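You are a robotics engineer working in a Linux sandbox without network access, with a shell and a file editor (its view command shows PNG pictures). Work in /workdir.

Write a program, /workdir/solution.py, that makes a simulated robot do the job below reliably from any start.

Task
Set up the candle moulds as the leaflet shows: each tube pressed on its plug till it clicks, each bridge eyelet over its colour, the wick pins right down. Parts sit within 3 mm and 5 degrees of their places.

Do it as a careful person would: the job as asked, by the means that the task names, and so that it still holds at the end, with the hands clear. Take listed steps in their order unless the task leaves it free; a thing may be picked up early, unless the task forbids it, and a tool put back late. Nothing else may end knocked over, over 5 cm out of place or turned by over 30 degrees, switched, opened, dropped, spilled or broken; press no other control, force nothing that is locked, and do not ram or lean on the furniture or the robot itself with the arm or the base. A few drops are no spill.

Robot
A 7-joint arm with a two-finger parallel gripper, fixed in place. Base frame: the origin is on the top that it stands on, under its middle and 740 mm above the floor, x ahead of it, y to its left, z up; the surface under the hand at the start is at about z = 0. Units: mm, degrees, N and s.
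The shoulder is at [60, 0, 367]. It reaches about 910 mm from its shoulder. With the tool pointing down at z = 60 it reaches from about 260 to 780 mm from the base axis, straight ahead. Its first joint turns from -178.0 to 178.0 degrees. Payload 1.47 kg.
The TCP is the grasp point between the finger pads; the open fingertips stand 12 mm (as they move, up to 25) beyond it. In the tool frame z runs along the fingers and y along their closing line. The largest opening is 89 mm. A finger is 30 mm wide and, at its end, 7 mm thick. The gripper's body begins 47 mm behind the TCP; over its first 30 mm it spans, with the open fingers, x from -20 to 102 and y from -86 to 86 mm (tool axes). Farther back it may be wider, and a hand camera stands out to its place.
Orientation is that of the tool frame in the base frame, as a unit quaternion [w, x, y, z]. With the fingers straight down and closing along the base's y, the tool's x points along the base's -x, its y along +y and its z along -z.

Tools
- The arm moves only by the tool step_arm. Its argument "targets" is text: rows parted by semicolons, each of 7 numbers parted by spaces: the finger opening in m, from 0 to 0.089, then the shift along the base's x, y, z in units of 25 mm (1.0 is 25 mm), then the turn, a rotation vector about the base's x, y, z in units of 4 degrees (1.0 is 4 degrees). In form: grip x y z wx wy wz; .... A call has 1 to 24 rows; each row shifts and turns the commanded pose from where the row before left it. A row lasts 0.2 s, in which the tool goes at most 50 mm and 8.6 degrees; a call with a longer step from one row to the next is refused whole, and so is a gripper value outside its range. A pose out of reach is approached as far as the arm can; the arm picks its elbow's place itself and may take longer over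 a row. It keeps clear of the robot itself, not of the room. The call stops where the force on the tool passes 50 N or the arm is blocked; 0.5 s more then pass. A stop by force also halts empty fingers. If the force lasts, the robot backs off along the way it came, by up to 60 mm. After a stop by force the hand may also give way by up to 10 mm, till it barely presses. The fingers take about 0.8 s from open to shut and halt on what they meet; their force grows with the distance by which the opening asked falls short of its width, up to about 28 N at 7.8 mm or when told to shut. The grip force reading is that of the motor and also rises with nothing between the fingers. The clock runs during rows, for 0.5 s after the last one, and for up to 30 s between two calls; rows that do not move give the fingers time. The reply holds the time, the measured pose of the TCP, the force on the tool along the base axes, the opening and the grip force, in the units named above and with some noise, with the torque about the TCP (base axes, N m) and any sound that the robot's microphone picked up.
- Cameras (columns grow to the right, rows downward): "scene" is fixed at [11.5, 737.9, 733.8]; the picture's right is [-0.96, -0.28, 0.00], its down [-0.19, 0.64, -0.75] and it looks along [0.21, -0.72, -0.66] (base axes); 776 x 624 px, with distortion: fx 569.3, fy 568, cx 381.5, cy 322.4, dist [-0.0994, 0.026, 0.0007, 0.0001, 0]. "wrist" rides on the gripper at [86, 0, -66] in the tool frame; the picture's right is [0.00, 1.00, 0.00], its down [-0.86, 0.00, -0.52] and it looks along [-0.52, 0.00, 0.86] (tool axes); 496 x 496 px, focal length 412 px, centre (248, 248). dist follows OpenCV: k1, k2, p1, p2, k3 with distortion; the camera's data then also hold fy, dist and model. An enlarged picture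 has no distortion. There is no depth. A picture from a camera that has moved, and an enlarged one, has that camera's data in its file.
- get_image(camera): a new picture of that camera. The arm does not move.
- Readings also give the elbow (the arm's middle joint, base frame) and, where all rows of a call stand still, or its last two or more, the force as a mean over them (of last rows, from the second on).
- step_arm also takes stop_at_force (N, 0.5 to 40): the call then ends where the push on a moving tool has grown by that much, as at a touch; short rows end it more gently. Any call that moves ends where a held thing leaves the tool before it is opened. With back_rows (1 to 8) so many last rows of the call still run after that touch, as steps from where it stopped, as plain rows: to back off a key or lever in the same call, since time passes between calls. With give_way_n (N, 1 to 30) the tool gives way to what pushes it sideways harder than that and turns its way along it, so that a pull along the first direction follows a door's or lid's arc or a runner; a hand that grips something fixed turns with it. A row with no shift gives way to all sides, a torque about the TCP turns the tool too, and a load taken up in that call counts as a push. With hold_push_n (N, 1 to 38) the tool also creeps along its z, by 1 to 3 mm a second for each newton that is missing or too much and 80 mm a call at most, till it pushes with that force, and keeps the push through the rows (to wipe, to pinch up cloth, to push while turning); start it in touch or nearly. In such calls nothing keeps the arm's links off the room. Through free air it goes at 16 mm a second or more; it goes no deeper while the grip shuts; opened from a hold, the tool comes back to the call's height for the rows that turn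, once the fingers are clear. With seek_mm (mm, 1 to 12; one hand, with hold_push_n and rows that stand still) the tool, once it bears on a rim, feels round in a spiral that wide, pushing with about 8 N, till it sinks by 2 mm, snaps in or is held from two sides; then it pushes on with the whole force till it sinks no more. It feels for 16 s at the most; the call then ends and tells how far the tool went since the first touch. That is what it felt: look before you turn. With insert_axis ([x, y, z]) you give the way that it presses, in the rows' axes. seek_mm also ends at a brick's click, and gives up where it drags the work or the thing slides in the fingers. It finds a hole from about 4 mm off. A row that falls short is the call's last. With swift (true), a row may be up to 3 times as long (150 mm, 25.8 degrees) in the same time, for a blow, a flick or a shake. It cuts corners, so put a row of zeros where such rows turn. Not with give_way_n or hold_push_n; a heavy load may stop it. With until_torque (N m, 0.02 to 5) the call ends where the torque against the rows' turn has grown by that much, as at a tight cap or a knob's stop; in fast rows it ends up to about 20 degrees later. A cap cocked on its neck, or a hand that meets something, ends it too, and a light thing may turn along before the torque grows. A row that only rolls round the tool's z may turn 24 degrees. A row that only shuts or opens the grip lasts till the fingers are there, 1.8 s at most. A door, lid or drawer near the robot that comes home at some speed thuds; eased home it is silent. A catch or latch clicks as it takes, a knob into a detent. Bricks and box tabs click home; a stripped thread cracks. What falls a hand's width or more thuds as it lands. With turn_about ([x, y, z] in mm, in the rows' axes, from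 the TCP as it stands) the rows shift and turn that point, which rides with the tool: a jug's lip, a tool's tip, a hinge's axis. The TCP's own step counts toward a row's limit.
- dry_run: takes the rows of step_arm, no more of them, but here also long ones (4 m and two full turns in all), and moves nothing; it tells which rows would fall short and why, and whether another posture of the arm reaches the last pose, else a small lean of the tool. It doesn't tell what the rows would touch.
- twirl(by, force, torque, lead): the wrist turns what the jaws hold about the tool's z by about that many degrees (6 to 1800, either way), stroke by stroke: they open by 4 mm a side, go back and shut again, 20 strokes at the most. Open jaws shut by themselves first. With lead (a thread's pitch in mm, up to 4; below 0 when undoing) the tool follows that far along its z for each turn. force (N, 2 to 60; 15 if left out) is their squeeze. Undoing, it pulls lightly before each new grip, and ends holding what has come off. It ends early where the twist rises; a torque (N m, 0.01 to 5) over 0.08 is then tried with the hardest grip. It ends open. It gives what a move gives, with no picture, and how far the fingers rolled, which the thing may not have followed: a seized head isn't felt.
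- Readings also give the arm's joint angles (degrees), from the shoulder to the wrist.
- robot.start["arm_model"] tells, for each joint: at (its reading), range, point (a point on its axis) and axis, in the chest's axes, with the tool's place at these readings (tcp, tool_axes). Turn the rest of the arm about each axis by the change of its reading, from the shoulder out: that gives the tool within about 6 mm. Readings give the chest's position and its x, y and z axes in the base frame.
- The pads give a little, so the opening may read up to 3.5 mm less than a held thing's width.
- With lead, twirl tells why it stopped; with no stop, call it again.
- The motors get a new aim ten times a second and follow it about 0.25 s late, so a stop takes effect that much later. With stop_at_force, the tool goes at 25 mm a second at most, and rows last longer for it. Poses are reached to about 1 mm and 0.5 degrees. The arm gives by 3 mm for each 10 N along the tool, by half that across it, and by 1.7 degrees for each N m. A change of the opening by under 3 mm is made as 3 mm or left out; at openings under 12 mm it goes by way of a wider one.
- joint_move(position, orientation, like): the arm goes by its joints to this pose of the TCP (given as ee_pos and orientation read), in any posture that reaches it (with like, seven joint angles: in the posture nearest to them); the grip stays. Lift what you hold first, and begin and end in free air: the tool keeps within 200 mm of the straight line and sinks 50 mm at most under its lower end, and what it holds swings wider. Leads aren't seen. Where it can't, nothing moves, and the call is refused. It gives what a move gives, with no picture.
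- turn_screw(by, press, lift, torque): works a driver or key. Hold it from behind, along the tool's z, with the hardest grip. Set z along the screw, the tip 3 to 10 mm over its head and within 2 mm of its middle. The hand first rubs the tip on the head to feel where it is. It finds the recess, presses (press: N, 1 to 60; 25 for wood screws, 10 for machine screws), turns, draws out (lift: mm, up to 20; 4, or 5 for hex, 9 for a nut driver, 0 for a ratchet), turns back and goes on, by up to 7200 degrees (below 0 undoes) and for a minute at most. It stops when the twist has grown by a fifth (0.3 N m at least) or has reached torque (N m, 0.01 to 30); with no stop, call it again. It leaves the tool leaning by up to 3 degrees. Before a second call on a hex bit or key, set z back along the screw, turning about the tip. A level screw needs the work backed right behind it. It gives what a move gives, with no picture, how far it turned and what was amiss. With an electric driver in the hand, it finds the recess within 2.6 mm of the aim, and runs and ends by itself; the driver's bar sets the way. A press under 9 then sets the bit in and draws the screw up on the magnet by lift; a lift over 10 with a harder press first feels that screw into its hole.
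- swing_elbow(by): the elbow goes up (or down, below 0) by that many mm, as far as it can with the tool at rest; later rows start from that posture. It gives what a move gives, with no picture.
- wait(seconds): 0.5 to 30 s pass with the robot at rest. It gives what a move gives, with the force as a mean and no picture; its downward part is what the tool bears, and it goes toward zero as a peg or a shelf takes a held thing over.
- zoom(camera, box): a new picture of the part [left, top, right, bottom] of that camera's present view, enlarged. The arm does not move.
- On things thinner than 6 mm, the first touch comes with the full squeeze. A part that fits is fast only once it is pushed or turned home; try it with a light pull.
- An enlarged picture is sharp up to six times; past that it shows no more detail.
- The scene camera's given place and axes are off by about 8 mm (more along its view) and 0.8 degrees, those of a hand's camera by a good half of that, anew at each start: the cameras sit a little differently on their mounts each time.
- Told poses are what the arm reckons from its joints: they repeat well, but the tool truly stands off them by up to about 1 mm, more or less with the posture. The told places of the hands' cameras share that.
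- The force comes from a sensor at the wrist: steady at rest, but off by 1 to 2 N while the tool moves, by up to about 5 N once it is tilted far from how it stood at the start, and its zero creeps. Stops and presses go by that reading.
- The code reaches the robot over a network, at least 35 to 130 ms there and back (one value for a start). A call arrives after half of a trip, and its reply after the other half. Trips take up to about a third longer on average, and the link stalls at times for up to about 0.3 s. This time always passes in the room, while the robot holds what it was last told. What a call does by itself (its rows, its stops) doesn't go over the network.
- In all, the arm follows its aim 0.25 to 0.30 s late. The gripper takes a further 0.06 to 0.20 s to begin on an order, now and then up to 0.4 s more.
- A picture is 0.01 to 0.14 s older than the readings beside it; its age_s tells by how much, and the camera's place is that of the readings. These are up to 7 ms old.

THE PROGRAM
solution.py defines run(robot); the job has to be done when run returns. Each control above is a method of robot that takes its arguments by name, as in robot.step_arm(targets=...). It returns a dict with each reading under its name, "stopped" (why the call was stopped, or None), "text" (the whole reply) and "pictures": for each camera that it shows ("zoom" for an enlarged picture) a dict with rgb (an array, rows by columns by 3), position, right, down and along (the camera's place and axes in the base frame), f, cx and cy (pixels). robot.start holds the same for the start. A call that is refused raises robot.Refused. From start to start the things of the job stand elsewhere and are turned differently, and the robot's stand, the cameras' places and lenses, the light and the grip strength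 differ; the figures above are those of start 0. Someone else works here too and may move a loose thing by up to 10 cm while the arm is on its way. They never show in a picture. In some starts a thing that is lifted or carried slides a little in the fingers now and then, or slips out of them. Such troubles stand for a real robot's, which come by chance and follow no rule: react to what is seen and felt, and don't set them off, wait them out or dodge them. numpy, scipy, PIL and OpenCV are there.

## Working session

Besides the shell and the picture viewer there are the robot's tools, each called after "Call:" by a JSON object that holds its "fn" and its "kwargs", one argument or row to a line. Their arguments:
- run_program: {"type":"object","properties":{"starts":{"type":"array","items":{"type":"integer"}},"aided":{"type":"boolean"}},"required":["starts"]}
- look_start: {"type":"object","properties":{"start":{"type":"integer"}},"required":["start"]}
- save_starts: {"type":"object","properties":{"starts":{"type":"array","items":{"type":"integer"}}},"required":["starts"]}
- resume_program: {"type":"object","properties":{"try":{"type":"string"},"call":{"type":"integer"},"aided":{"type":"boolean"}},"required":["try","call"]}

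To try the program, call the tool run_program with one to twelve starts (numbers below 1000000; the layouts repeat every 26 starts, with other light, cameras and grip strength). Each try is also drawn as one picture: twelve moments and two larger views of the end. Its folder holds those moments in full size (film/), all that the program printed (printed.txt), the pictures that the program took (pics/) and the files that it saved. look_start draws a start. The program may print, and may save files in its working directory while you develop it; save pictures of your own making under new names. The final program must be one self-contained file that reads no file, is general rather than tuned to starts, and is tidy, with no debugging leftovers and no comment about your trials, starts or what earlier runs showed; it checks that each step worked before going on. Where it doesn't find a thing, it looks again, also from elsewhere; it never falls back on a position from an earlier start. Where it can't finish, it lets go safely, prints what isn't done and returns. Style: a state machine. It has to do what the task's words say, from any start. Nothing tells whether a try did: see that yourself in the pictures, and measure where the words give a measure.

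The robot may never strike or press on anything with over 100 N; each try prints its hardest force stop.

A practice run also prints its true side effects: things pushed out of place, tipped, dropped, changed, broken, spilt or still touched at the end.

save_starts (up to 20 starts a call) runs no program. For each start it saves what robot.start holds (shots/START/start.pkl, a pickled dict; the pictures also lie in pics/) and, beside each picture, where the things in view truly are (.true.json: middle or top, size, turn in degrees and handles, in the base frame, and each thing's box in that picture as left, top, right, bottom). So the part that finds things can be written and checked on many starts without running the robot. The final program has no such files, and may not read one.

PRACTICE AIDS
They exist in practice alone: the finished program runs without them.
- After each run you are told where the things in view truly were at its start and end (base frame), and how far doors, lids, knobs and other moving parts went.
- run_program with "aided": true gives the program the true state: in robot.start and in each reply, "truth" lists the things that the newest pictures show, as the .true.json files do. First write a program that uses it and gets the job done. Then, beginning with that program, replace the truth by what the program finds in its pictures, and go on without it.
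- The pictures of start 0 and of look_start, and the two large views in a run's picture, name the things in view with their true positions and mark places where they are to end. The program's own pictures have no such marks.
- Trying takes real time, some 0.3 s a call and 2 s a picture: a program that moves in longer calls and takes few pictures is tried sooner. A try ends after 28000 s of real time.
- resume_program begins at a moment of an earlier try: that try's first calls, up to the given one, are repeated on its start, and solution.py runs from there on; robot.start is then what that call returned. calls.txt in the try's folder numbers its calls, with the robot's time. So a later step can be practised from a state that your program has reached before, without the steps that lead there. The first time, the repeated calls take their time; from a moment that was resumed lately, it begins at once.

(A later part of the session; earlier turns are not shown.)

```bash
cd /workdir && cat src/a_head.py src/b_kin.py src/c_body.py src/g_space.py src/h_arm.py
```

```text
"""Sets up the candle moulds: plugs, tubes, bridge and wick pins, in the leaflet's order.

Units are mm, degrees and N, in the robot's base frame unless a name says otherwise.
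"""
import collections
import copy
import itertools

import cv2
import numpy as np
from scipy import fft, ndimage
from scipy.spatial.transform import Rotation

# ---------------------------------------------------------------- geometry

EX, EY, EZ = np.eye(3)


class Trouble(Exception):
    """A step did not work."""


def norm(v):
    return np.linalg.norm(v, axis=-1)


def unit(v):
    v = np.asarray(v, float)
    return v / np.maximum(norm(v)[..., None], 1e-12)


def dot(a, b):
    return (a * b).sum(-1)


def wrap(angle):
    return (angle + 180.0) % 360.0 - 180.0


def angle_between(a, b):
    return np.degrees(np.arccos(np.clip(dot(unit(a), unit(b)), -1, 1)))


def bearing(v):
    return np.degrees(np.arctan2(v[..., 1], v[..., 0]))


def heading(angle):
    a = np.radians(angle)
    return np.stack([np.cos(a), np.sin(a), np.zeros_like(a)], -1)


def pose(position=(0, 0, 0), axes=None):
    """A 4x4 pose, or an array of them."""
    position = np.asarray(position, float)
    axes = np.eye(3) if axes is None else np.asarray(axes, float)
    out = np.zeros(np.broadcast_shapes(position.shape[:-1], axes.shape[:-2]) + (4, 4))
    out[..., :3, :3], out[..., :3, 3], out[..., 3, 3] = axes, position, 1
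    return out


def spin(vector):
    """The pose that turns about the origin by a rotation vector."""
    vector = np.asarray(vector, float)
    axes = Rotation.from_rotvec(vector.reshape(-1, 3), degrees=True).as_matrix()
    return pose(axes=axes.reshape(vector.shape[:-1] + (3, 3)))


def turn(axis, angle):
    return spin(np.asarray(angle, float)[..., None] * axis)


def inverse(t):
    axes = np.swapaxes(t[..., :3, :3], -1, -2)
    return pose(-(axes @ t[..., :3, 3:])[..., 0], axes)


def apply(t, points):
    return np.asarray(points, float) @ np.swapaxes(t[..., :3, :3], -1, -2) + (
        t[..., None, :3, 3] if t.ndim > 2 else t[:3, 3])


def origin(t):
    return t[..., :3, 3]


def z_axis(t):
    return t[..., :3, 2]


def shifted(t, by):
    return pose(by) @ t


def rotation_between(a, b):
    """The rotation vector that turns the axes of pose a into those of pose b."""
    return Rotation.from_matrix(b[:3, :3] @ a[:3, :3].T).as_rotvec(degrees=True)


def moved(t, shift, rotation):
    """Pose t, turned about its own origin and shifted."""
    return pose(origin(t) + shift, spin(rotation)[..., :3, :3] @ t[:3, :3])


def blend(a, b, shares):
    shares = np.asarray(shares, float)[..., None]
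    return moved(a, shares * (origin(b) - origin(a)), shares * rotation_between(a, b))


def along(position, axis):
    """A pose with this z axis, and its x axis level."""
    z = unit(axis)
    x = np.cross(EZ, z)
    x = unit(x) if norm(x) > 1e-6 else EX
    return pose(position, np.stack([x, np.cross(z, x), z], -1))


def flat(x, y, z, yaw):
    return pose(np.stack(np.broadcast_arrays(x, y, z), -1)) @ turn(EZ, yaw)


def grid(*values):
    return [v.ravel().astype(float) for v in np.meshgrid(*values, indexing="ij")]



def spread_out(points, distance):
    """The points that are not within a distance of an earlier one."""
    kept = []
    for point in points:
        if all(norm(point - other) > distance for other in kept):
            kept.append(point)
    return kept

# ---------------------------------------------------------------- the arm's kinematics

SHOULDER = np.array([60.0, 0.0, 367.0])
JOINT_POINTS = SHOULDER + np.array([[0, 0, 0], [0, 0, 0], [0, 0, 293], [52.5, 0, 293], [-25, 0, 635.5],
                                    [-25, 0, 635.5], [-101, 0, 732.5]])
JOINT_AXES = np.array([EZ, EY, EZ, EY, EZ, EY, EZ])
TOOL_AT_ZERO = pose(SHOULDER + [-101, 0, 882.3], np.diag([-1.0, -1.0, 1.0]))
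JOINT_LOW = np.array([-175, -116, -175, -3, -175, -95, -175.0])
JOINT_HIGH = np.array([175, 118, 175, 181, 175, 178, 175.0])


def link_poses(joints):
    """How each of the seven links has moved from the zero posture."""
    joints = np.asarray(joints, float)
    t, out = np.eye(4), []
    for i, (point, axis) in enumerate(zip(JOINT_POINTS, JOINT_AXES)):
        t = t @ pose(point) @ turn(axis, joints[..., i]) @ pose(-point)
        out.append(t)
    return out


def tool_pose(joints):
    return link_poses(joints)[6] @ TOOL_AT_ZERO


def postures(tool, last):
    """The elbow-up joint angles for tool poses, given the last joint's angle; NaN where out of reach."""
    last = np.asarray(last, float)
    c, s = np.cos(np.radians(last))[..., None], np.sin(np.radians(last))[..., None]
    z6 = z_axis(tool) + 0 * c
    x6 = -c * tool[..., :3, 0] + s * tool[..., :3, 1]
    y6 = np.cross(z6, x6)
    span = origin(tool) - 246.8 * z6 + 76 * x6 - SHOULDER
    length = norm(span)
    upper, lower = np.array([52.5, 293.0]), np.array([-77.5, 342.5])
    with np.errstate(invalid="ignore", divide="ignore"):
        bend = np.arccos((length ** 2 - upper @ upper - lower @ lower) / (2 * norm(upper) * norm(lower)))
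        q4 = bend + np.arctan2(*upper) - np.arctan2(*lower)
        span_x = upper[0] * np.cos(q4) - upper[1] * np.sin(q4) + lower[0]
        span_z = upper[0] * np.sin(q4) + upper[1] * np.cos(q4) + lower[1]
        a, b = dot(span, x6), dot(span, z6)
        swing = np.arccos(span_z / np.hypot(a, b))
        both = []
        for phase in (np.arctan2(a, b) + swing, np.arctan2(a, b) - swing):
            z4 = np.sin(phase)[..., None] * x6 + np.cos(phase)[..., None] * z6
            x4 = (span - span_z[..., None] * z4) / span_x[..., None]
            y4 = np.cross(z4, x4)
            z3 = np.cos(q4)[..., None] * z4 - np.sin(q4)[..., None] * x4
            side = np.cross(EZ, z3)
            side = unit(side * np.where(dot(side, y4) < 0, -1, 1)[..., None])
            ahead = np.cross(side, EZ)
            q1 = np.arctan2(ahead[..., 1], ahead[..., 0])
            q2 = np.arctan2(dot(z3, ahead), z3[..., 2])
            q3 = np.arctan2(dot(np.cross(side, y4), z3), dot(side, y4))
            q5 = np.arctan2(-dot(y6, x4), dot(y6, y4))
            joints = np.degrees(np.stack([q1, q2, q3, q4, q5, -phase, np.radians(last) + 0 * q1], -1))
            joints[..., 5] = wrap(joints[..., 5])
            both.append((joints, y4[..., 0] * -span[..., 1] + y4[..., 1] * span[..., 0]))
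    return np.where((both[0][1] > both[1][1])[..., None], both[0][0], both[1][0])


def follow(joints, tool):
    """The joint angles that the arm comes to on moving its tool to a pose; NaN where it does not get there."""
    for _ in range(40):
        poses = np.concatenate([tool_pose(joints + np.vstack([np.zeros(7), 0.01 * np.eye(7)])), [tool]])
        turns = Rotation.from_matrix(poses[1:, :3, :3] @ poses[0, :3, :3].T).as_rotvec(degrees=True)
        changes = np.hstack([origin(poses[1:]) - origin(poses[0]), 4 * turns])
        if norm(changes[7]) < 0.3:
            return joints
        slopes = changes[:7] / 0.01
        step = slopes @ np.linalg.solve(slopes.T @ slopes + 0.1 * np.eye(6), changes[7])
        joints = joints + step * min(1, 8 / np.abs(step).max())
    return joints * np.nan


def joint_margin(joints):
    return np.nan_to_num(np.minimum(joints - JOINT_LOW, JOINT_HIGH - joints).min(-1), nan=-99)


# ---------------------------------------------------------------- the robot's shape, as balls

# Link number, middle (from the shoulder, in the zero posture) and radius.
ARM_BALLS = np.array([
    [3, 30, 0, 250, 50], [3, 52, -10, 293, 52], [4, 52, -75, 293, 52], [4, 15, -65, 345, 48],
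    [4, -25, -45, 400, 48], [4, -25, -10, 445, 48], [5, -25, -10, 490, 44], [5, -25, -40, 535, 40],
    [5, -25, -58, 585, 38], [5, -25, -58, 635, 44], [6, -25, -5, 635, 48], [6, -30, 25, 640, 44],
    [6, -63, 0, 645, 50], [6, -101, 0, 625, 46], [6, -101, 0, 660, 44], [6, -101, 0, 700, 43]], float)


def finger_reach(opening):
    """How far the fingertips stand beyond the TCP: the linkage swings them forward as it shuts."""
    return 12.3 + np.sqrt(55 ** 2 - (opening / 2 - 9) ** 2) - 42.04


def finger_balls(opening):
    face, tip = opening / 2, finger_reach(opening)
    swing = np.array([face - 9, tip + 29.74]) / 55
    elbow = np.array([35, -90.7]) + 45 * swing + 22 * np.array([swing[1], -swing[0]])
    balls = [(x, face + 3.5, tip - back, 3.5) for x in (-12.5, -6, 0, 6, 12.5) for back in (3.2, 9)]
    balls += [(x, face + 6, tip - back, 6) for x in (-10.5, 0, 10.5) for back in (16, 25, 34)]
    balls += [(x, face + 12, tip - 45, 9) for x in (-9, 9)]
    balls += [(0, face + 20, tip - 52, 12), (0, face + 26, tip - 62, 12), (0, *elbow, 12)]
    balls = np.array(balls)
    return np.vstack([balls, balls * [1, -1, 1, 1]])


HOUSING_BALLS = np.array(
    [(x, y, -58, 12) for x in (-9, 9) for y in (-38, -19, 0, 19, 38)]
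    + [(0, y, z, r) for y in (-26, 0, 26) for z, r in ((-80, 27), (-105, 31))]
    + [(0, y, -132, 38) for y in (-12, 12)] + [(0, 0, -160, 40), (0, 48, -163, 14), (0, -48, -163, 14)]
    + [(-42, y, z, 15) for y in (-9, 9) for z in (-90, -115)]
    + [(92, 0, -78, 26), (68, 0, -100, 13), (48, 0, -114, 13)], float)


def hand_balls(opening):
    return np.vstack([finger_balls(opening), HOUSING_BALLS])


def arm_balls(joints):
    """The middles of the arm's balls, from the elbow to the flange."""
    links = link_poses(joints)
    return np.stack([links[int(b[0]) - 1][..., :3, :] @ np.append(SHOULDER + b[1:4], 1) for b in ARM_BALLS], -2)



# ---------------------------------------------------------------- free space

TABLE = box((-1500, 1500), (-1500, 1500), (-100, 0))
ROBOT_BASE = [box((-135, 135), (-130, 215), (68, 100)), cylinder(125, 0, 68), cylinder(35, 100, 1200, -100, 170),
              cylinder(65, 100, 115, SHOULDER[0]), cylinder(52, 100, 430, SHOULDER[0])]
FAR = 60.0


def gaps(points, radii, solids):
    """The least distance of each set of balls from each solid, up to FAR."""
    out = np.full(points.shape[:-2] + (len(solids),), FAR)
    if out.size:
        middle = points.reshape(-1, points.shape[-2], 3).mean(0)
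        scatter = norm(points - middle).reshape(-1, len(radii)).max(0) + radii
        for i, solid in enumerate(solids):
            near = solid.distance(middle) < scatter + FAR
            if near.any():
                out[..., i] = np.minimum((solid.distance(points[..., near, :]) - radii[near]).min(-1), FAR)
    return out


def crowding(gap):
    """A cost that grows as things come near, and is infinite where they would touch."""
    return np.where(gap.min(-1) > 0.8, (np.maximum(0, 1 - gap / 12) ** 3).sum(-1) * 20, np.inf)


def awkwardness(joints):
    """A cost for an elbow swung out, a twisted wrist, a stretched arm and joints near their ends."""
    base, shoulder, roll, elbow, twist, wrist, hand = np.moveaxis(joints, -1, 0)
    swing, margin = np.abs(roll * np.sin(np.radians(shoulder))), joint_margin(joints)
    cost = ((roll / 40) ** 2 + (swing / 12) ** 2 + (twist / 100) ** 2 + (twist / 115) ** 6 + (hand / 170) ** 2
            + 5 * np.maximum(0, 1 - margin / 12) ** 2 + 8 * np.maximum(0, 1 - elbow / 50) ** 2
            + 0.5 * np.maximum(0, 1 - np.abs(wrist) / 15))
    return np.where((margin > 2) & (np.abs(base) < 140) & (swing < 30) & (shoulder > -55), cost, np.inf)


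def best_postures(tools):
    """The least awkward joint angles for tool poses, and their cost."""
    last = np.zeros(tools.shape[:-2] + (1,))
    for trials in (np.arange(-170, 171, 10.0), np.arange(-5, 5.1)):
        joints = postures(tools[..., None, :, :], last + trials)
        costs = awkwardness(joints)
        best = np.take_along_axis(joints, costs.argmin(-1)[..., None, None], -2)[..., 0, :]
        last = best[..., 6:]
    return best, costs.min(-1)


class Space:
    """The obstacles, as met by the arm with a given finger opening and the points of a load in the tool frame."""

    def __init__(self, solids, opening, load=()):
        self.solids = [TABLE] + ROBOT_BASE + list(solids)
        self.balls = np.vstack([hand_balls(opening)] + [np.append(point, 1.0) for point in load])

    def hand_gaps(self, tools):
        return gaps(apply(tools, self.balls[:, :3]), self.balls[:, 3], self.solids)

    def arm_gaps(self, joints):
        return gaps(arm_balls(joints), ARM_BALLS[:, 4] + 5, self.solids)

    def gaps(self, joints):
        return np.minimum(self.hand_gaps(tool_pose(joints)), self.arm_gaps(joints))

    def rate(self, tools):
        """Postures for tool poses, with a cost for awkward ones and for an arm that comes near things."""
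        joints, costs = best_postures(tools)
        usable = np.isfinite(costs)
        costs[usable] += crowding(self.arm_gaps(joints[usable]))
        return joints, costs

    def is_free(self, start, goal):
        """Whether a move by the joints keeps its distance from things, the more so the farther from its ends."""
        shares = np.linspace(0, 1, int(np.abs(goal - start).max() / 2) + 3)[:, None]
        found, slack = self.gaps(start + shares * (goal - start)), 0.4 * norm(goal - start)
        needed = np.minimum(found[0] + slack * shares, found[-1] + slack * (1 - shares)) - 1.5
        return (found >= needed.clip(None, 15)).all()

    def is_straight(self, start, goal):
        """Whether the hand can go straight between two poses without coming much nearer to things."""
        found = self.hand_gaps(blend(start, goal, np.linspace(0, 1, int(norm(origin(goal) - origin(start)) / 8) + 5)))
        return (found >= np.minimum(0.7 * found[[0, -1]].min(0) - 0.3, 10)).all()

    def ways_out(self, joints):
        """Postures to which the tool can go straight, up and toward where the arm has room, with their costs."""
        tool, ways = tool_pose(joints), [(0, joints)]
        outward = (origin(tool) - SHOULDER) * [1, 1, 0]
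        for rise, pull in itertools.product((30, 60, 100, 150, 220, 320), (0, 0.35, 0.8)):
            shift = rise * EZ + pull * (380 * unit(outward) - outward)
            if self.is_straight(tool, shifted(tool, shift)):
                way = follow(joints, shifted(tool, shift))
                if joint_margin(way) > 2 and self.arm_gaps(way[None]).min() > 0:
                    ways.append((0.5 * norm(shift) + rise, way))
        return ways

    def route(self, start, goal):
        """The postures between which to move by the joints, having gone straight to the first; as low as may be."""
        if self.is_free(start, goal):
            return start, goal
        pairs = itertools.product(self.ways_out(start), self.ways_out(goal))
        for (_, a), (_, b) in sorted(pairs, key=lambda pair: pair[0][0] + pair[1][0]):
            if self.is_free(a, b):
                return a, b
        raise Trouble("there is no free way for the arm")


# ---------------------------------------------------------------- the arm

WIDE_OPEN = 89.0
WRIST_CAMERA = {"f": 412.0, "middle": 248.0, "size": 496}


class Arm:
    """Moves the robot and keeps its last readings."""

    def __init__(self, robot):
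        self.robot = robot
        self.mount, self.calibrated = np.eye(4), False
        self.sounds = ""
        self.read(robot.start)
        self.aim, self.grip = self.tool, min(self.opening, WIDE_OPEN)

    def read(self, reply):
        w, x, y, z = reply["orientation"]
        self.tool = pose(reply["ee_pos"], Rotation.from_quat([x, y, z, w]).as_matrix())
        self.joints = np.array(reply["joint angles"], float)
        self.opening, self.squeeze = reply["opening"], reply["grasp_force"]
        self.force = np.array(reply.get("mean force", reply["wrist_force"]), float)
        self.sounds += str(reply.get("heard", ""))
        self.stopped = reply.get("stopped")

    def call(self, name, **arguments):
        try:
            return getattr(self.robot, name)(**arguments)
        except self.robot.Refused as refusal:
            raise Trouble(f"{name} was refused: {refusal}") from refusal

    def rows(self, target, step, still):
        shift, rotation = origin(target) - origin(self.aim), rotation_between(self.aim, target)
        count = int(np.ceil(max(norm(shift) / step, norm(rotation) / 6) - 1e-3))
        steps = [np.append(shift / 25, rotation / 4) / max(count, 1)] * count + [np.zeros(6)] * still
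        return [" ".join(f"{value:.5f}" for value in (self.grip / 1000, *row)) for row in steps or [np.zeros(6)]]

    def line(self, target, step=20.0, still=1, **options):
        """Moves the tool straight to a pose; tells whether it got there without a stop."""
        rows, start = self.rows(target, step, still), self.aim
        for first in range(0, len(rows), 24):
            self.read(self.call("step_arm", targets=";".join(rows[first:first + 24]), **options))
            if self.stopped:
                way = origin(target) - origin(start)
                share = dot(origin(self.tool) - origin(start), way) / max(dot(way, way), 1e-9)
                self.aim = blend(start, target, share) if "row's line" in self.stopped else self.tool
                return False
        self.aim = target
        return True

    def shift(self, by, **options):
        return self.line(shifted(self.aim, by), **options)

        self.grip = float(np.clip(opening, 0, WIDE_OPEN))
        self.line(self.aim, still=3)

    def glide(self, target):
        if not self.line(target, step=25):
            raise Trouble(f"the arm stopped on its way: {self.stopped}")

    def travel(self, goal):
        """Goes to a posture, in legs that are short enough to stay near the straight line."""
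        start = self.joints
        legs = int(np.abs((goal - start) / [50, 45, 60, 60, 80, 70, 200]).max()) + 1
        for leg in range(1, legs + 1):
            joints = start + (goal - start) * leg / legs
            target = tool_pose(joints)
            x, y, z, w = Rotation.from_matrix(target[:3, :3]).as_quat()
            self.read(self.call("joint_move", position=origin(target).tolist(), like=joints.tolist(),
                                orientation=[float(w), float(x), float(y), float(z)]))
            self.aim = self.tool if self.stopped else target
            if self.stopped:
                raise Trouble(f"the arm stopped on its way: {self.stopped}")

    def rest(self, seconds):
        self.read(self.call("wait", seconds=seconds))

    def settle(self, target):
        """Goes to a pose, and makes up for what the arm falls short of it."""
        self.line(target, still=2)
        for _ in range(3):
            shift, rotation = origin(target) - origin(self.tool), rotation_between(self.tool, target)
            if norm(shift) > 6 or norm(rotation) > 3 or self.stopped:
                raise Trouble("the arm did not reach its pose")
            if norm(shift) < 0.45 and norm(rotation) < 0.2:
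                break
            self.line(moved(self.aim, 0.8 * shift, 0.8 * rotation), still=2)

    def holds(self, width):
        return self.squeeze > 8 and -4.5 < self.opening - width < 2.5

    def view(self, reply, name):
        slack = 0.0 if self.calibrated else 5.0
        screens = [solid.placed(self.tool, slack) for solid in finger_solids(self.opening)]
        return View(reply["pictures"][name], self.mount, screens + ROBOT_BASE)

    def look(self):
        return self.view(self.call("get_image", camera="wrist"), "wrist")

    def zoom(self, left, top, side):
        return self.view(self.call("zoom", camera="wrist", box=[left, top, left + side, top + side]), "zoom")

    def look_sharp(self):
        whole = self.look()
        side = int(whole.size[0]) // 2 + 12
        corners = itertools.product((0, int(whole.size[0]) - side), repeat=2)
        return whole.sharpened([self.zoom(left, top, side) for left, top in corners])

    def look_at(self, points, margin):
        """A picture of some points and a margin round them, enlarged as far as they allow."""
        f, middle, size = WRIST_CAMERA.values()
        local = apply(inverse(self.tool @ CAMERA_IN_TOOL @ self.mount), np.reshape(points, (-1, 3)))
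        depth = local[:, 2:].clip(20)
        pixels, border = middle + f * local[:, :2] / depth, f * margin / depth
        low, high = (pixels - border).min(0).clip(0, size), (pixels + border).max(0).clip(0, size)
        side = int(np.clip((high - low).max(), size / 6, size))
        if side > 0.75 * size:
            return self.look_sharp()
        return self.zoom(*(int(value) for value in np.clip((low + high - side) / 2, 0, size - side)), side)
```

```bash
cd /workdir && cat src/k_world.py src/l_plan.py
```

```text
# ---------------------------------------------------------------- what is known of the table

FURNITURE = {"stand": STAND, "tube board": TUBE_BOARD, "pin board": PIN_BOARD, "leaflet": LEAFLET}
UNSEEN_PARTS = box((-1500, 1500), (-1500, 1500), (0, 125))


class World:
    """Where the things are, by name, as last seen."""

    def __init__(self):
        self.shapes, self.poses = {}, {}
        self.clutter = [box((-1500, 1500), (-1500, 1500), (0, 300))]
        self.bare_spots = np.zeros((0, 3))

    def put(self, name, shape, at):
        self.shapes[name], self.poses[name] = shape, at

    def forget(self, name):
        self.poses.pop(name, None)

    def solids_of(self, names, grow=0.0):
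        return [solid.placed(at, grow) for name, at in self.poses.items() if name in names
                for solid in self.shapes[name].solids]

    def solids(self, without=()):
        return self.solids_of(set(self.poses) - set(without))

    def obstacles(self, without=()):
        """The things' solids, with room round the leaflet, and the clutter."""
        return self.solids((*without, "leaflet")) + self.solids_of(["leaflet"], 8.0) + self.clutter

    def coloured(self, colour, without):
        """The solids of the known things that may show a colour."""
        likely = {name for name in self.poses if name.split()[0] in (colour, "leaflet", "bridge")}
        return self.solids_of(likely - {without}, 2.0)

    def floors(self, view, pixel):
        """The heights of the level faces on which a thing seen at a pixel may rest."""
        slabs = [self.shapes[name].solids[0].placed(self.poses[name]) for name in ("stand", "tube board", "pin board")]
        tops = [(slab, slab.frame[2, 3] + slab.half[2]) for slab in slabs + ROBOT_BASE[:1]]
        return [0.0] + [z for slab, z in tops if slab.distance(view.at_height(pixel, z + 25)) < 55]

    def wall(self):
        """Bounds the hand's way past the end of the work, where nothing has been looked at."""
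        board = self.poses["pin board"]
        side = np.sign(dot(origin(board) - origin(self.poses["stand"]), board[:3, 0]))
        return box((side * 300, side * 900), (-900, 900), (0, 1500)).placed(board)


def camera_poses(eyes, target, rolls):
    """Tool poses that point the camera from each eye at the target, rolled about its line of sight."""
    ahead = unit(target - eyes)
    right = unit(np.cross(ahead, EX))
    cameras = pose(eyes, np.stack([right, np.cross(ahead, right), ahead], -1))
    return (cameras[:, None] @ turn(EZ, rolls) @ inverse(CAMERA_IN_TOOL)).reshape(-1, 4, 4)


def choose_viewpoint(space, joints_now, eyes, points, blockers, eye_costs=0.0, earlier=()):
    """The posture that shows most of the points from one of the eyes, unlike the earlier camera poses."""
    rolls, target = np.arange(0, 360, 20.0), points.mean(0)
    tools = camera_poses(eyes, target, rolls)
    cameras = tools @ CAMERA_IN_TOOL
    unseen = hidden(ROBOT_BASE + blockers, eyes[:, None], points)
    local = apply(inverse(cameras), points)
    slopes = local[..., :2] / local[..., 2:]
    unseen = (np.repeat(unseen, len(rolls), 0) | (np.abs(slopes).max(-1) > 0.57)
              | ((slopes[..., 1] > 0.18) & (np.abs(slopes[..., 0]) > 0.3)))
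    joints, costs = space.rate(tools)
    costs += 25 * unseen.mean(1) + np.repeat(eye_costs + np.zeros(len(eyes)), len(rolls))
    costs += crowding(space.hand_gaps(tools) / 3) + np.nan_to_num(norm(joints - joints_now)) / 150
    for camera in earlier:
        costs += np.maximum(0, 50 - angle_between(z_axis(cameras), z_axis(camera))) / 4
        costs += np.maximum(0, 45 - angle_between(cameras[:, 2, :3], camera[2, :3])) / 8
    if not np.isfinite(costs.min()):
        raise Trouble("there is no place to look from")
    return joints[costs.argmin()]


def patch(at, half_x, half_y, z):
    """Points spread over a level rectangle."""
    x, y = grid(np.linspace(-half_x, half_x, 5), np.linspace(-half_y, half_y, 5))
    return apply(at, np.column_stack([x, y, np.full(len(x), z)]))


# ---------------------------------------------------------------- choosing how to take and place a part

BACK_OFF, PICK_ROOM, RELEASE_ROOM = 70.0, 16.0, 11.0


def offset(tools, rise=0.0, back=0.0):
    """Tool poses raised, and drawn back along the fingers."""
    return shifted(tools, rise * EZ) @ pose((0, 0, -back))


class Planner:
    """Rates tool poses by the room round the hand and by the arm's posture, and shuns those that failed."""

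    def __init__(self, world):
        self.world, self.failed = world, []

    def rate(self, tools, stages):
        """stages lists what must be free near each pose: a space, with the tool's rise and its way back."""
        costs = np.where(z_axis(tools)[..., 2] < -0.05, 0.0, np.inf)
        for space, rise, back in stages:
            live = np.isfinite(costs)
            costs[live] = np.maximum(costs[live], crowding(space.hand_gaps(offset(tools[live], rise, back))))
        for space, rise, back in (stages[0], stages[-1]):
            live = np.isfinite(costs)
            if live.any():
                costs[live] += space.rate(offset(tools[live], rise, back))[1] / 2
        costs += (angle_between(z_axis(tools), -EZ) / 35) ** 2
        for tool in self.failed:
            change = norm(origin(tools) - origin(tool)) / 40 + norm(tools[..., :3, :3] - tool[:3, :3]).max(-1) / 0.4
            costs += 25 * np.exp(-change ** 2)
        return costs

    def taking(self, part, tools):
        shut = Space(self.world.obstacles([part.name]), part.width)
        wide = Space(self.world.obstacles(), part.width + PICK_ROOM)
        return self.rate(tools, [(shut, 0, 0)] + [(wide, 0, back) for back in (0, 20, 45, BACK_OFF)])

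    def placing(self, part, tools):
        solids = self.world.obstacles([part.name])
        shut, wide = Space(solids, part.width), Space(solids, part.width + RELEASE_ROOM)
        return self.rate(tools, [(shut, 0, 0)] + [(wide, 0, back) for back in (0, 25, 55)]
                         + [(shut, share * part.hover, 0) for share in (0.5, 1)])

    def grasp(self, part, goals):
        """The cost of the best way to bring a part to one of some poses, and the grasp, in the part's frame."""
        holds, costs = part.grasps
        spun = turn(EZ, part.spins)[:, None] @ holds
        taking = self.taking(part, self.world.poses[part.name] @ spun)
        costs = costs + taking.min(0)
        best = np.argsort(costs)[:max(20, 400 // len(goals))]
        best = best[np.isfinite(costs[best])]
        if len(best) == 0:
            return np.inf, None
        totals = costs[best] + self.placing(part, goals[:, None, None] @ spun[:, best]).min((0, 1))
        chosen = best[totals.argmin()]
        return totals.min(), spun[taking[:, chosen].argmin(), chosen]

    def place(self, part, held, goals, tool_now):
        """The best of some poses, spun about the part's axis, for a part as it is held; None where none will do."""
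        poses = (goals[:, None] @ turn(EZ, part.spins)).reshape(-1, 4, 4)
        tools = poses @ inverse(held)
        costs = self.placing(part, tools) + np.minimum(1.5, norm(tools[:, :3, :3] - tool_now[:3, :3]).max(-1) * 4)
        return poses[costs.argmin()] if np.isfinite(costs.min()) else None

    def press(self, part, opening):
        """The tool pose that lays the fingertips on top of a part."""
        tilts = np.arange(-45, 46, 15)
        top = self.world.poses[part.name] @ pose(part.length * EZ)
        holds = turn(EY, 180 + tilts) @ pose(np.outer(np.sign(tilts), 11 * EX) - finger_reach(opening) * EZ)
        tools = pose(origin(top)) @ turn(EZ, part.spins)[:, None] @ holds
        space = Space(self.world.obstacles([part.name]), opening)
        costs = self.rate(tools, [(space, rise, 0) for rise in (-2, 15, 40)]) + np.abs(tilts) / 2
        if not np.isfinite(costs.min()):
            raise Trouble(f"the {part.name} cannot be reached for pressing")
        return tools[np.unravel_index(costs.argmin(), costs.shape)]

    def way_out(self, space, tool, rise):
        """Shifts that lift a held part clear, going sideways first where something hangs over it."""
        ways = [[rise * EZ]] + [[7 * EZ, length * side, (rise - 7) * EZ] for length in (15, 30, 50, 80, 120)
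                                for side in heading(np.arange(0, 360, 22.5))]
        at_start = space.hand_gaps(offset(tool[None], 4))[0].clip(0.5, 12)

        def cost(way):
            corners = np.cumsum(way, 0)
            path = np.vstack([np.linspace(a, b, int(norm(b - a) / 6) + 2) for a, b in zip([4 * EZ, *corners], corners)])
            tools = shifted(tool, path)
            squeeze = (1 - space.hand_gaps(tools) / at_start).clip(0).max()
            return 30 * squeeze ** 2 + norm(np.array(way)).sum() / 30 + best_postures(tools[-1:])[1].clip(0, 20)[0] / 4

        return min(ways, key=cost)

    def spots(self, part, near):
        """Bare places on the table where a part could be set aside."""
        spots, room = self.world.bare_spots, max(part.width, part.length, norm(part.outline).max()) + 30
        free = np.min([solid.distance(spots + 10 * EZ) for solid in self.world.obstacles([part.name]) + ROBOT_BASE], 0)
        costs = np.abs(norm(spots - SHOULDER * EX) - 400) + norm(spots - near) / 2 + 20 * np.maximum(0, room - free)
        return spots[np.argsort(costs)[:9:3]]
```

```bash
cd /workdir && cat src/m_job.py
```

```text
# ---------------------------------------------------------------- the job

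SURVEY_BEARINGS = (-85, -42, 0, 42, 85)
MOST_SETBACKS = 7


class Job:
    """A state machine: each state is a method that does one thing, checks it and returns the next state."""

    def __init__(self, robot):
        self.arm, self.world = Arm(robot), World()
        self.planner = Planner(self.world)
        self.plugs, self.tubes, self.pins = ({c: kind(c) for c in COLOURS} for kind in (Plug, Tube, Pin))
        self.bridge = Bridge()
        self.steps = [list(self.plugs.values()), list(self.tubes.values()), [self.bridge], list(self.pins.values())]
        self.parts = list(itertools.chain(*self.steps))
        self.done, self.last_seen, self.setbacks = set(), {}, collections.Counter()
        self.part = self.grasp = self.held = self.goals = self.goal = None
        self.parking, self.ready = False, False

    def run(self):
        state = self.survey
        while state is not None:
            try:
                state = state()
            except Trouble as trouble:
                state = self.recover(trouble)

    # ------------------------------------------------------------ moving and looking

    def space(self):
        if self.held is None:
            return Space(self.world.obstacles(), self.arm.grip)
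        return Space(self.world.obstacles(), self.part.width, apply(self.held, self.part.outline))

    def go(self, joints):
        """Brings the arm to a posture: straight out of a narrow place, across by the joints, and straight in."""
        arm = self.arm
        first, last = self.space().route(arm.joints, joints)
        if first is not arm.joints:
            arm.glide(shifted(arm.aim, origin(tool_pose(first)) - origin(tool_pose(arm.joints))))
        arm.travel(last)
        if last is not joints:
            arm.glide(tool_pose(joints))
        arm.rest(1.0)

    def go_to(self, tool):
        """Brings the tool to a pose, straight where that is near and free."""
        arm, space = self.arm, self.space()
        near = norm(origin(tool) - origin(arm.tool)) < 45 and norm(rotation_between(arm.tool, tool)) < 20
        if not (near and space.is_straight(arm.tool, tool)):
            joints, cost = space.rate(tool[None])
            if not np.isfinite(cost[0]):
                raise Trouble("a pose is out of the arm's reach")
            self.go(joints[0])
        arm.settle(tool)

    def tour(self, points, distances, earlier=()):
        """Sharp views of some points from different sides."""
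        views = list(earlier)
        lean, side, farther = grid((15, 27, 38), np.arange(0, 360, 20), (1.0, 1.3))
        directions = heading(side) * np.sin(np.radians(lean))[:, None] + np.cos(np.radians(lean))[:, None] * EZ
        for distance in distances:
            eyes = points.mean(0) + distance * farther[:, None] * directions
            self.go(choose_viewpoint(self.space(), self.arm.joints, eyes, points, self.world.solids_of(["leaflet"]),
                                     (38 - lean) / 8 + (farther - 1) * 8, [view.pose for view in views]))
            views.append(self.arm.look_sharp())
        return views

    def look_round(self):
        """Turns the camera, from high up, to one part of the table after another."""
        foot = SHOULDER * EX
        for side in SURVEY_BEARINGS[::-1] if self.arm.joints[0] > 0 else SURVEY_BEARINGS:
            eyes = foot + np.array([[440], [500]]) * heading(0.27 * side) + 620 * EZ
            points = patch(pose(foot) @ turn(EZ, side) @ pose(430 * EX), 220, 220, 0)
            self.go(choose_viewpoint(self.space(), self.arm.joints, eyes, points, []))
            yield side

    def note(self, part, at):
        self.world.put(part.name, part.shape, at)
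        self.last_seen[part] = part.middle(at)

    def missing(self):
        return [part for part in self.parts if part.name not in self.world.poses]

    def find(self, parts, views):
        for part in parts:
            at = part.recognise(views, self.world)
            if at is not None:
                self.note(part, at)

    def see(self, part, at, shift, tilt):
        """Looks from where the hand is whether a part lies near a pose; gives its pose or None."""
        view = self.arm.look_at(apply(at, part.outline), 8)
        return part.confirm(at, [view], shift, tilt, self.world.solids([part.name]))

    def home(self, part):
        """A part's place: a tube's is on its plug and a pin's under its eyelet, as those were last seen."""
        at = self.world.poses["stand"] @ part.home
        if isinstance(part, Tube):
            guide = self.world.poses[self.plugs[part.colour].name] @ pose(PLUG_HEIGHT * EZ)
        elif isinstance(part, Pin):
            guide = self.world.poses[self.bridge.name] @ pose((SEAT_X[part.colour], 0, BRIDGE_THICKNESS))
        else:
            return at
        return shifted(at, (origin(guide) - origin(at)) * [1, 1, 0])

    def is_home(self, part, at):
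        return (part.apart(at, self.world.poses["stand"] @ part.home) < (3.5, 5)).all()

    # ------------------------------------------------------------ states: finding things

    def survey(self):
        """Finds the stand, the two boards, the leaflet and whatever else is in the way."""
        self.arm.shift(max(0, 420 - self.arm.tool[2, 3]) * EZ, step=40)
        views = [self.arm.look() for _ in self.look_round()]
        found = find_furniture(views)
        for name, shape in FURNITURE.items():
            self.world.put(name, shape, found[shape][0])
        self.world.clutter = find_clutter(views) + [self.world.wall(), UNSEEN_PARTS]
        self.world.bare_spots = find_bare_table(views)
        return self.calibrate

    def calibrate(self):
        """Measures the stand, and how the camera sits on the hand."""
        points, views = patch(self.world.poses["stand"], 125, 35, 40), []
        for distances in ((310, 310, 310, 250), (330, 270)):
            views = self.tour(points, distances, views)
            found = fit_stand(self.world.poses["stand"], views)
            if found is not None:
                self.arm.mount, self.world.poses["stand"] = found
                self.arm.calibrated = True
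                return self.take_stock
        raise Trouble("the stand was not seen well")

    def take_stock(self):
        """Finds the parts on and round the two boards."""
        poses = self.world.poses
        tours = {"pin board": ((125, 45, 40), (340, 340)), "tube board": ((105, 125, 25), (360, 360, 360))}
        for name, (area, distances) in tours.items():
            views = self.tour(patch(poses[name], *area), distances)
            poses[name], _ = fit(FURNITURE[name], poses[name], views, (6, 6, 0, 0, 0, 2), reaches=(14, 6, 2.5))
            if name == "pin board":
                self.find_pins(views)
            self.find(self.missing(), views)
        self.world.clutter.remove(UNSEEN_PARTS)
        self.ready = True
        return self.choose

    def find_pins(self, views):
        """Looks into the holders, with the pin board either way round."""
        def in_holders(board):
            holders = [solid.placed(board) for solid in PIN_BOARD.solids]
            found = {pin: pin.confirm(board @ pose((x, y, BOARD_TOP)), views, 1.5, 2, holders)
                     for pin, (x, y) in zip(self.pins.values(), HOLDERS)}
            return board, {pin: at for pin, at in found.items() if at is not None}

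        boards = self.world.poses["pin board"] @ turn(EZ, [0, 180])
        self.world.poses["pin board"], found = max(map(in_holders, boards), key=lambda trial: len(trial[1]))
        for pin, at in found.items():
            self.note(pin, at)

    def search(self):
        """Looks for a part where it was last seen, and then wherever a view from high up hints at it."""
        part = self.part

        def places():
            if part in self.last_seen:
                yield self.last_seen[part]
            hints = []
            for _ in self.look_round():
                view = self.arm.look_sharp()
                hints += [view.at_height(middle, 25) for _, middle in part.patches(view, self.world)]
            start = self.last_seen.get(part, origin(self.world.poses["tube board"]))
            yield from spread_out(sorted(hints, key=lambda place: norm(place - start)), 70)[:5]

        self.arm.set_grip(WIDE_OPEN)
        for place in places():
            views = self.tour(patch(pose(place * [1, 1, 0]), 100, 100, 25), (360, 360, 360))
            self.find(self.missing(), views)
            if part.name in self.world.poses:
                return self.choose
        raise Trouble(f"the {part.name} was not found")

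    # ------------------------------------------------------------ states: moving a part

    def choose(self):
        """Takes up the easiest part of the first step that is not done."""
        left = next(filter(None, ([part for part in step if part not in self.done] for step in self.steps)), None)
        if left is None:
            return self.review
        for self.part in left:
            if self.part in self.missing():
                return self.search
            if self.is_home(self.part, self.world.poses[self.part.name]):
                return self.finish_part
        plans = {part: self.planner.grasp(part, self.home(part)[None]) for part in left}
        self.part = min(left, key=lambda part: plans[part][0])
        cost, self.grasp = plans[self.part]
        self.goals, self.parking = self.home(self.part)[None], False
        return self.reach if np.isfinite(cost) else self.choose_parking

    def parkings(self, near):
        spots = self.planner.spots(self.part, near)
        return [shifted(rests[None], spots[:, None]).reshape(-1, 4, 4) for rests in self.part.parkings()]

    def choose_parking(self):
        """Plans to set a part aside, where it can be taken in a better way."""
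        for goals in self.parkings(self.last_seen[self.part]):
            cost, self.grasp = self.planner.grasp(self.part, goals)
            if np.isfinite(cost):
                self.goals, self.parking = goals, True
                return self.reach
        self.world.forget(self.part.name)
        raise Trouble(f"the {self.part.name} cannot be taken where it lies")

    def reach(self):
        """Brings the open hand near the part, and makes sure that it still lies there."""
        part, at = self.part, self.world.poses[self.part.name]
        self.go_to(offset(at @ self.grasp, back=BACK_OFF))
        self.arm.set_grip(part.width + PICK_ROOM)
        seen = self.see(part, at, 1.2, 2.5)
        if seen is None:
            self.world.forget(part.name)
            raise Trouble(f"the {part.name} is not where it was")
        self.note(part, seen)
        return self.take if (part.apart(at, seen) < (3, 5)).all() else self.choose

    def take(self):
        """Grips the part and lifts it clear."""
        arm, part, at = self.arm, self.part, self.world.poses[self.part.name]
        tool = at @ self.grasp
        self.planner.failed.append(tool)
        arm.settle(offset(tool, back=BACK_OFF))
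        self.world.forget(part.name)
        if not arm.line(offset(arm.aim, back=-BACK_OFF), step=5, stop_at_force=5):
            raise Trouble(f"the hand met something on its way to the {part.name}")
        arm.settle(tool)
        arm.set_grip(part.width - 12)
        if not arm.holds(part.width):
            raise Trouble(f"the fingers did not get the {part.name}")
        self.held = inverse(arm.tool) @ at
        self.planner.failed.pop()
        rise = max(45, self.goals[0, 2, 3] + part.hover - at[2, 3])
        for shift in self.planner.way_out(self.space(), arm.tool, rise):
            if not arm.shift(shift, step=12):
                raise Trouble(f"the {part.name} did not come up freely")
        return self.carry

    def carry(self):
        """Brings the part over its place, and measures how it sits in the fingers."""
        arm, part = self.arm, self.part
        self.goal = self.planner.place(part, self.held, self.goals, arm.tool)
        if self.goal is None:
            return self.choose_other_place
        self.go_to(offset(self.goal @ inverse(self.held), part.hover))
        at = arm.tool @ self.held
        views, pads = [arm.look_at(apply(at, part.outline), 10)], offset(arm.tool, back=8 - finger_reach(part.width))
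        for spread, reaches in (((2, 0.4, 2, 0.7, 3, 0.5), (5, 2.5)), ((6, 0.4, 6, 0.7, 14, 0.5), (18, 8, 2.5))):
            seen, agreement = fit(part.shape, at, views, spread, pads, reaches=reaches)
            if agreement > 0.55:
                self.held = inverse(arm.tool) @ seen
                return self.put if (part.apart(at, seen) < (4, 5)).all() else self.carry
        raise Trouble(f"the {part.name} was not seen well in the fingers")

    def choose_other_place(self):
        """Finds a place to set aside a part that cannot be put home as it is held."""
        for goals in self.parkings(origin(self.arm.tool)):
            if self.planner.place(self.part, self.held, goals, self.arm.tool) is not None:
                self.goals, self.parking = goals, True
                return self.carry
        raise Trouble(f"there is no place to set the {self.part.name} down")

    def put(self):
        """Lowers the part till it touches, and feels round for its seat where it touches too early."""
        arm, part = self.arm, self.part
        tool = self.goal @ inverse(self.held)
        arm.settle(offset(tool, part.hover))
        for miss in [0 * EX, *(1.6 * heading(np.array([0, 180, 60, 240, 120, 300])))]:
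            arm.settle(offset(shifted(tool, miss), part.entry + 4))
            arm.shift(-(part.entry + 7) * EZ, step=1.5 if part.entry < 50 else 3, stop_at_force=part.touch)
            if not arm.holds(part.width):
                raise Trouble(f"the {part.name} slipped out")
            if self.parking or arm.tool[2, 3] - tool[2, 3] < part.slack:
                return self.let_go
        arm.shift((part.hover - part.entry) * EZ)
        raise Trouble(f"the {part.name} did not go in")

    def let_go(self):
        """Opens the fingers, draws back and looks where the part stands."""
        arm, part = self.arm, self.part
        at, self.held = arm.tool @ self.held, None
        self.note(part, at)
        arm.set_grip(part.width + RELEASE_ROOM)
        arm.line(offset(arm.aim, back=55), step=10)
        seen = self.see(part, at if self.parking else self.goal, 1.5, 2.5)
        if seen is None:
            self.world.forget(part.name)
            raise Trouble(f"the {part.name} did not stay where it was put")
        self.note(part, seen)
        if self.parking or not self.is_home(part, seen):
            raise Trouble(f"the {part.name} has to be taken again")
        return self.finish_part

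    def finish_part(self):
        """Presses a tube on till it clicks and a pin right down."""
        part = self.part
        if isinstance(part, Tube):
            if not self.press(part.width - 8, (24, 39)):
                raise Trouble(f"the {part.name} did not click")
        elif isinstance(part, Pin) and self.world.poses[part.name][2, 3] > part.home[2, 3] + 1:
            self.press(0, (8,))
        self.done.add(part)
        return self.choose

    def press(self, opening, forces):
        """Presses on top of the part with the fingertips, harder and harder; tells whether it clicked."""
        arm = self.arm
        tool = self.planner.press(self.part, opening)
        arm.set_grip(opening)
        self.go_to(offset(tool, 25))
        arm.settle(offset(tool, 5))
        arm.sounds, start = "", arm.aim
        for force in forces:
            arm.line(offset(start, -12 - 0.4 * force), step=1.5, stop_at_force=force)
            arm.line(start)
            if "snap" in arm.sounds:
                break
        arm.shift(35 * EZ)
        return "snap" in arm.sounds

    # ------------------------------------------------------------ states: ending, and trouble

    def review(self):
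        """Looks the finished work over from two sides, with the hand well clear."""
        self.arm.set_grip(WIDE_OPEN)
        views = self.tour(patch(self.world.poses["stand"], 125, 30, 90), (320, 320))
        for part in [*self.tubes.values(), self.bridge, *self.pins.values()]:
            seen, agreement = part.fit(self.world.poses[part.name], views, 1.5, 2, self.world.solids([part.name]))
            if agreement < 0.5 or not self.is_home(part, seen):
                print("review", part.name)
        print("The candle moulds are set up.")
        return None

    def recover(self, trouble):
        """Gets the hand free after a step that did not work, and goes on unless that keeps happening."""
        print(f"Setback: {trouble}")
        self.setbacks[self.part] += 1
        if self.setbacks[self.part] > (MOST_SETBACKS if self.ready else 2):
            return self.give_up
        return self.get_free if self.ready else self.survey

    def get_free(self):
        arm = self.arm
        if self.held is not None and arm.holds(self.part.width):
            arm.line(offset(arm.tool, 15), step=8)
            return self.carry
        if self.held is not None:
            self.last_seen[self.part], self.held = origin(arm.tool @ self.held), None
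        if arm.grip < self.part.width:
            arm.set_grip(self.part.width + RELEASE_ROOM)
        arm.line(offset(arm.tool, back=50), step=10)
        return self.choose

    def give_up(self):
        """Sets down what is held, raises the hand and tells what is left undone."""
        print("Not done:", ", ".join(part.name for part in self.parts if part not in self.done))
        return None


def run(robot):
    Job(robot).run()
```

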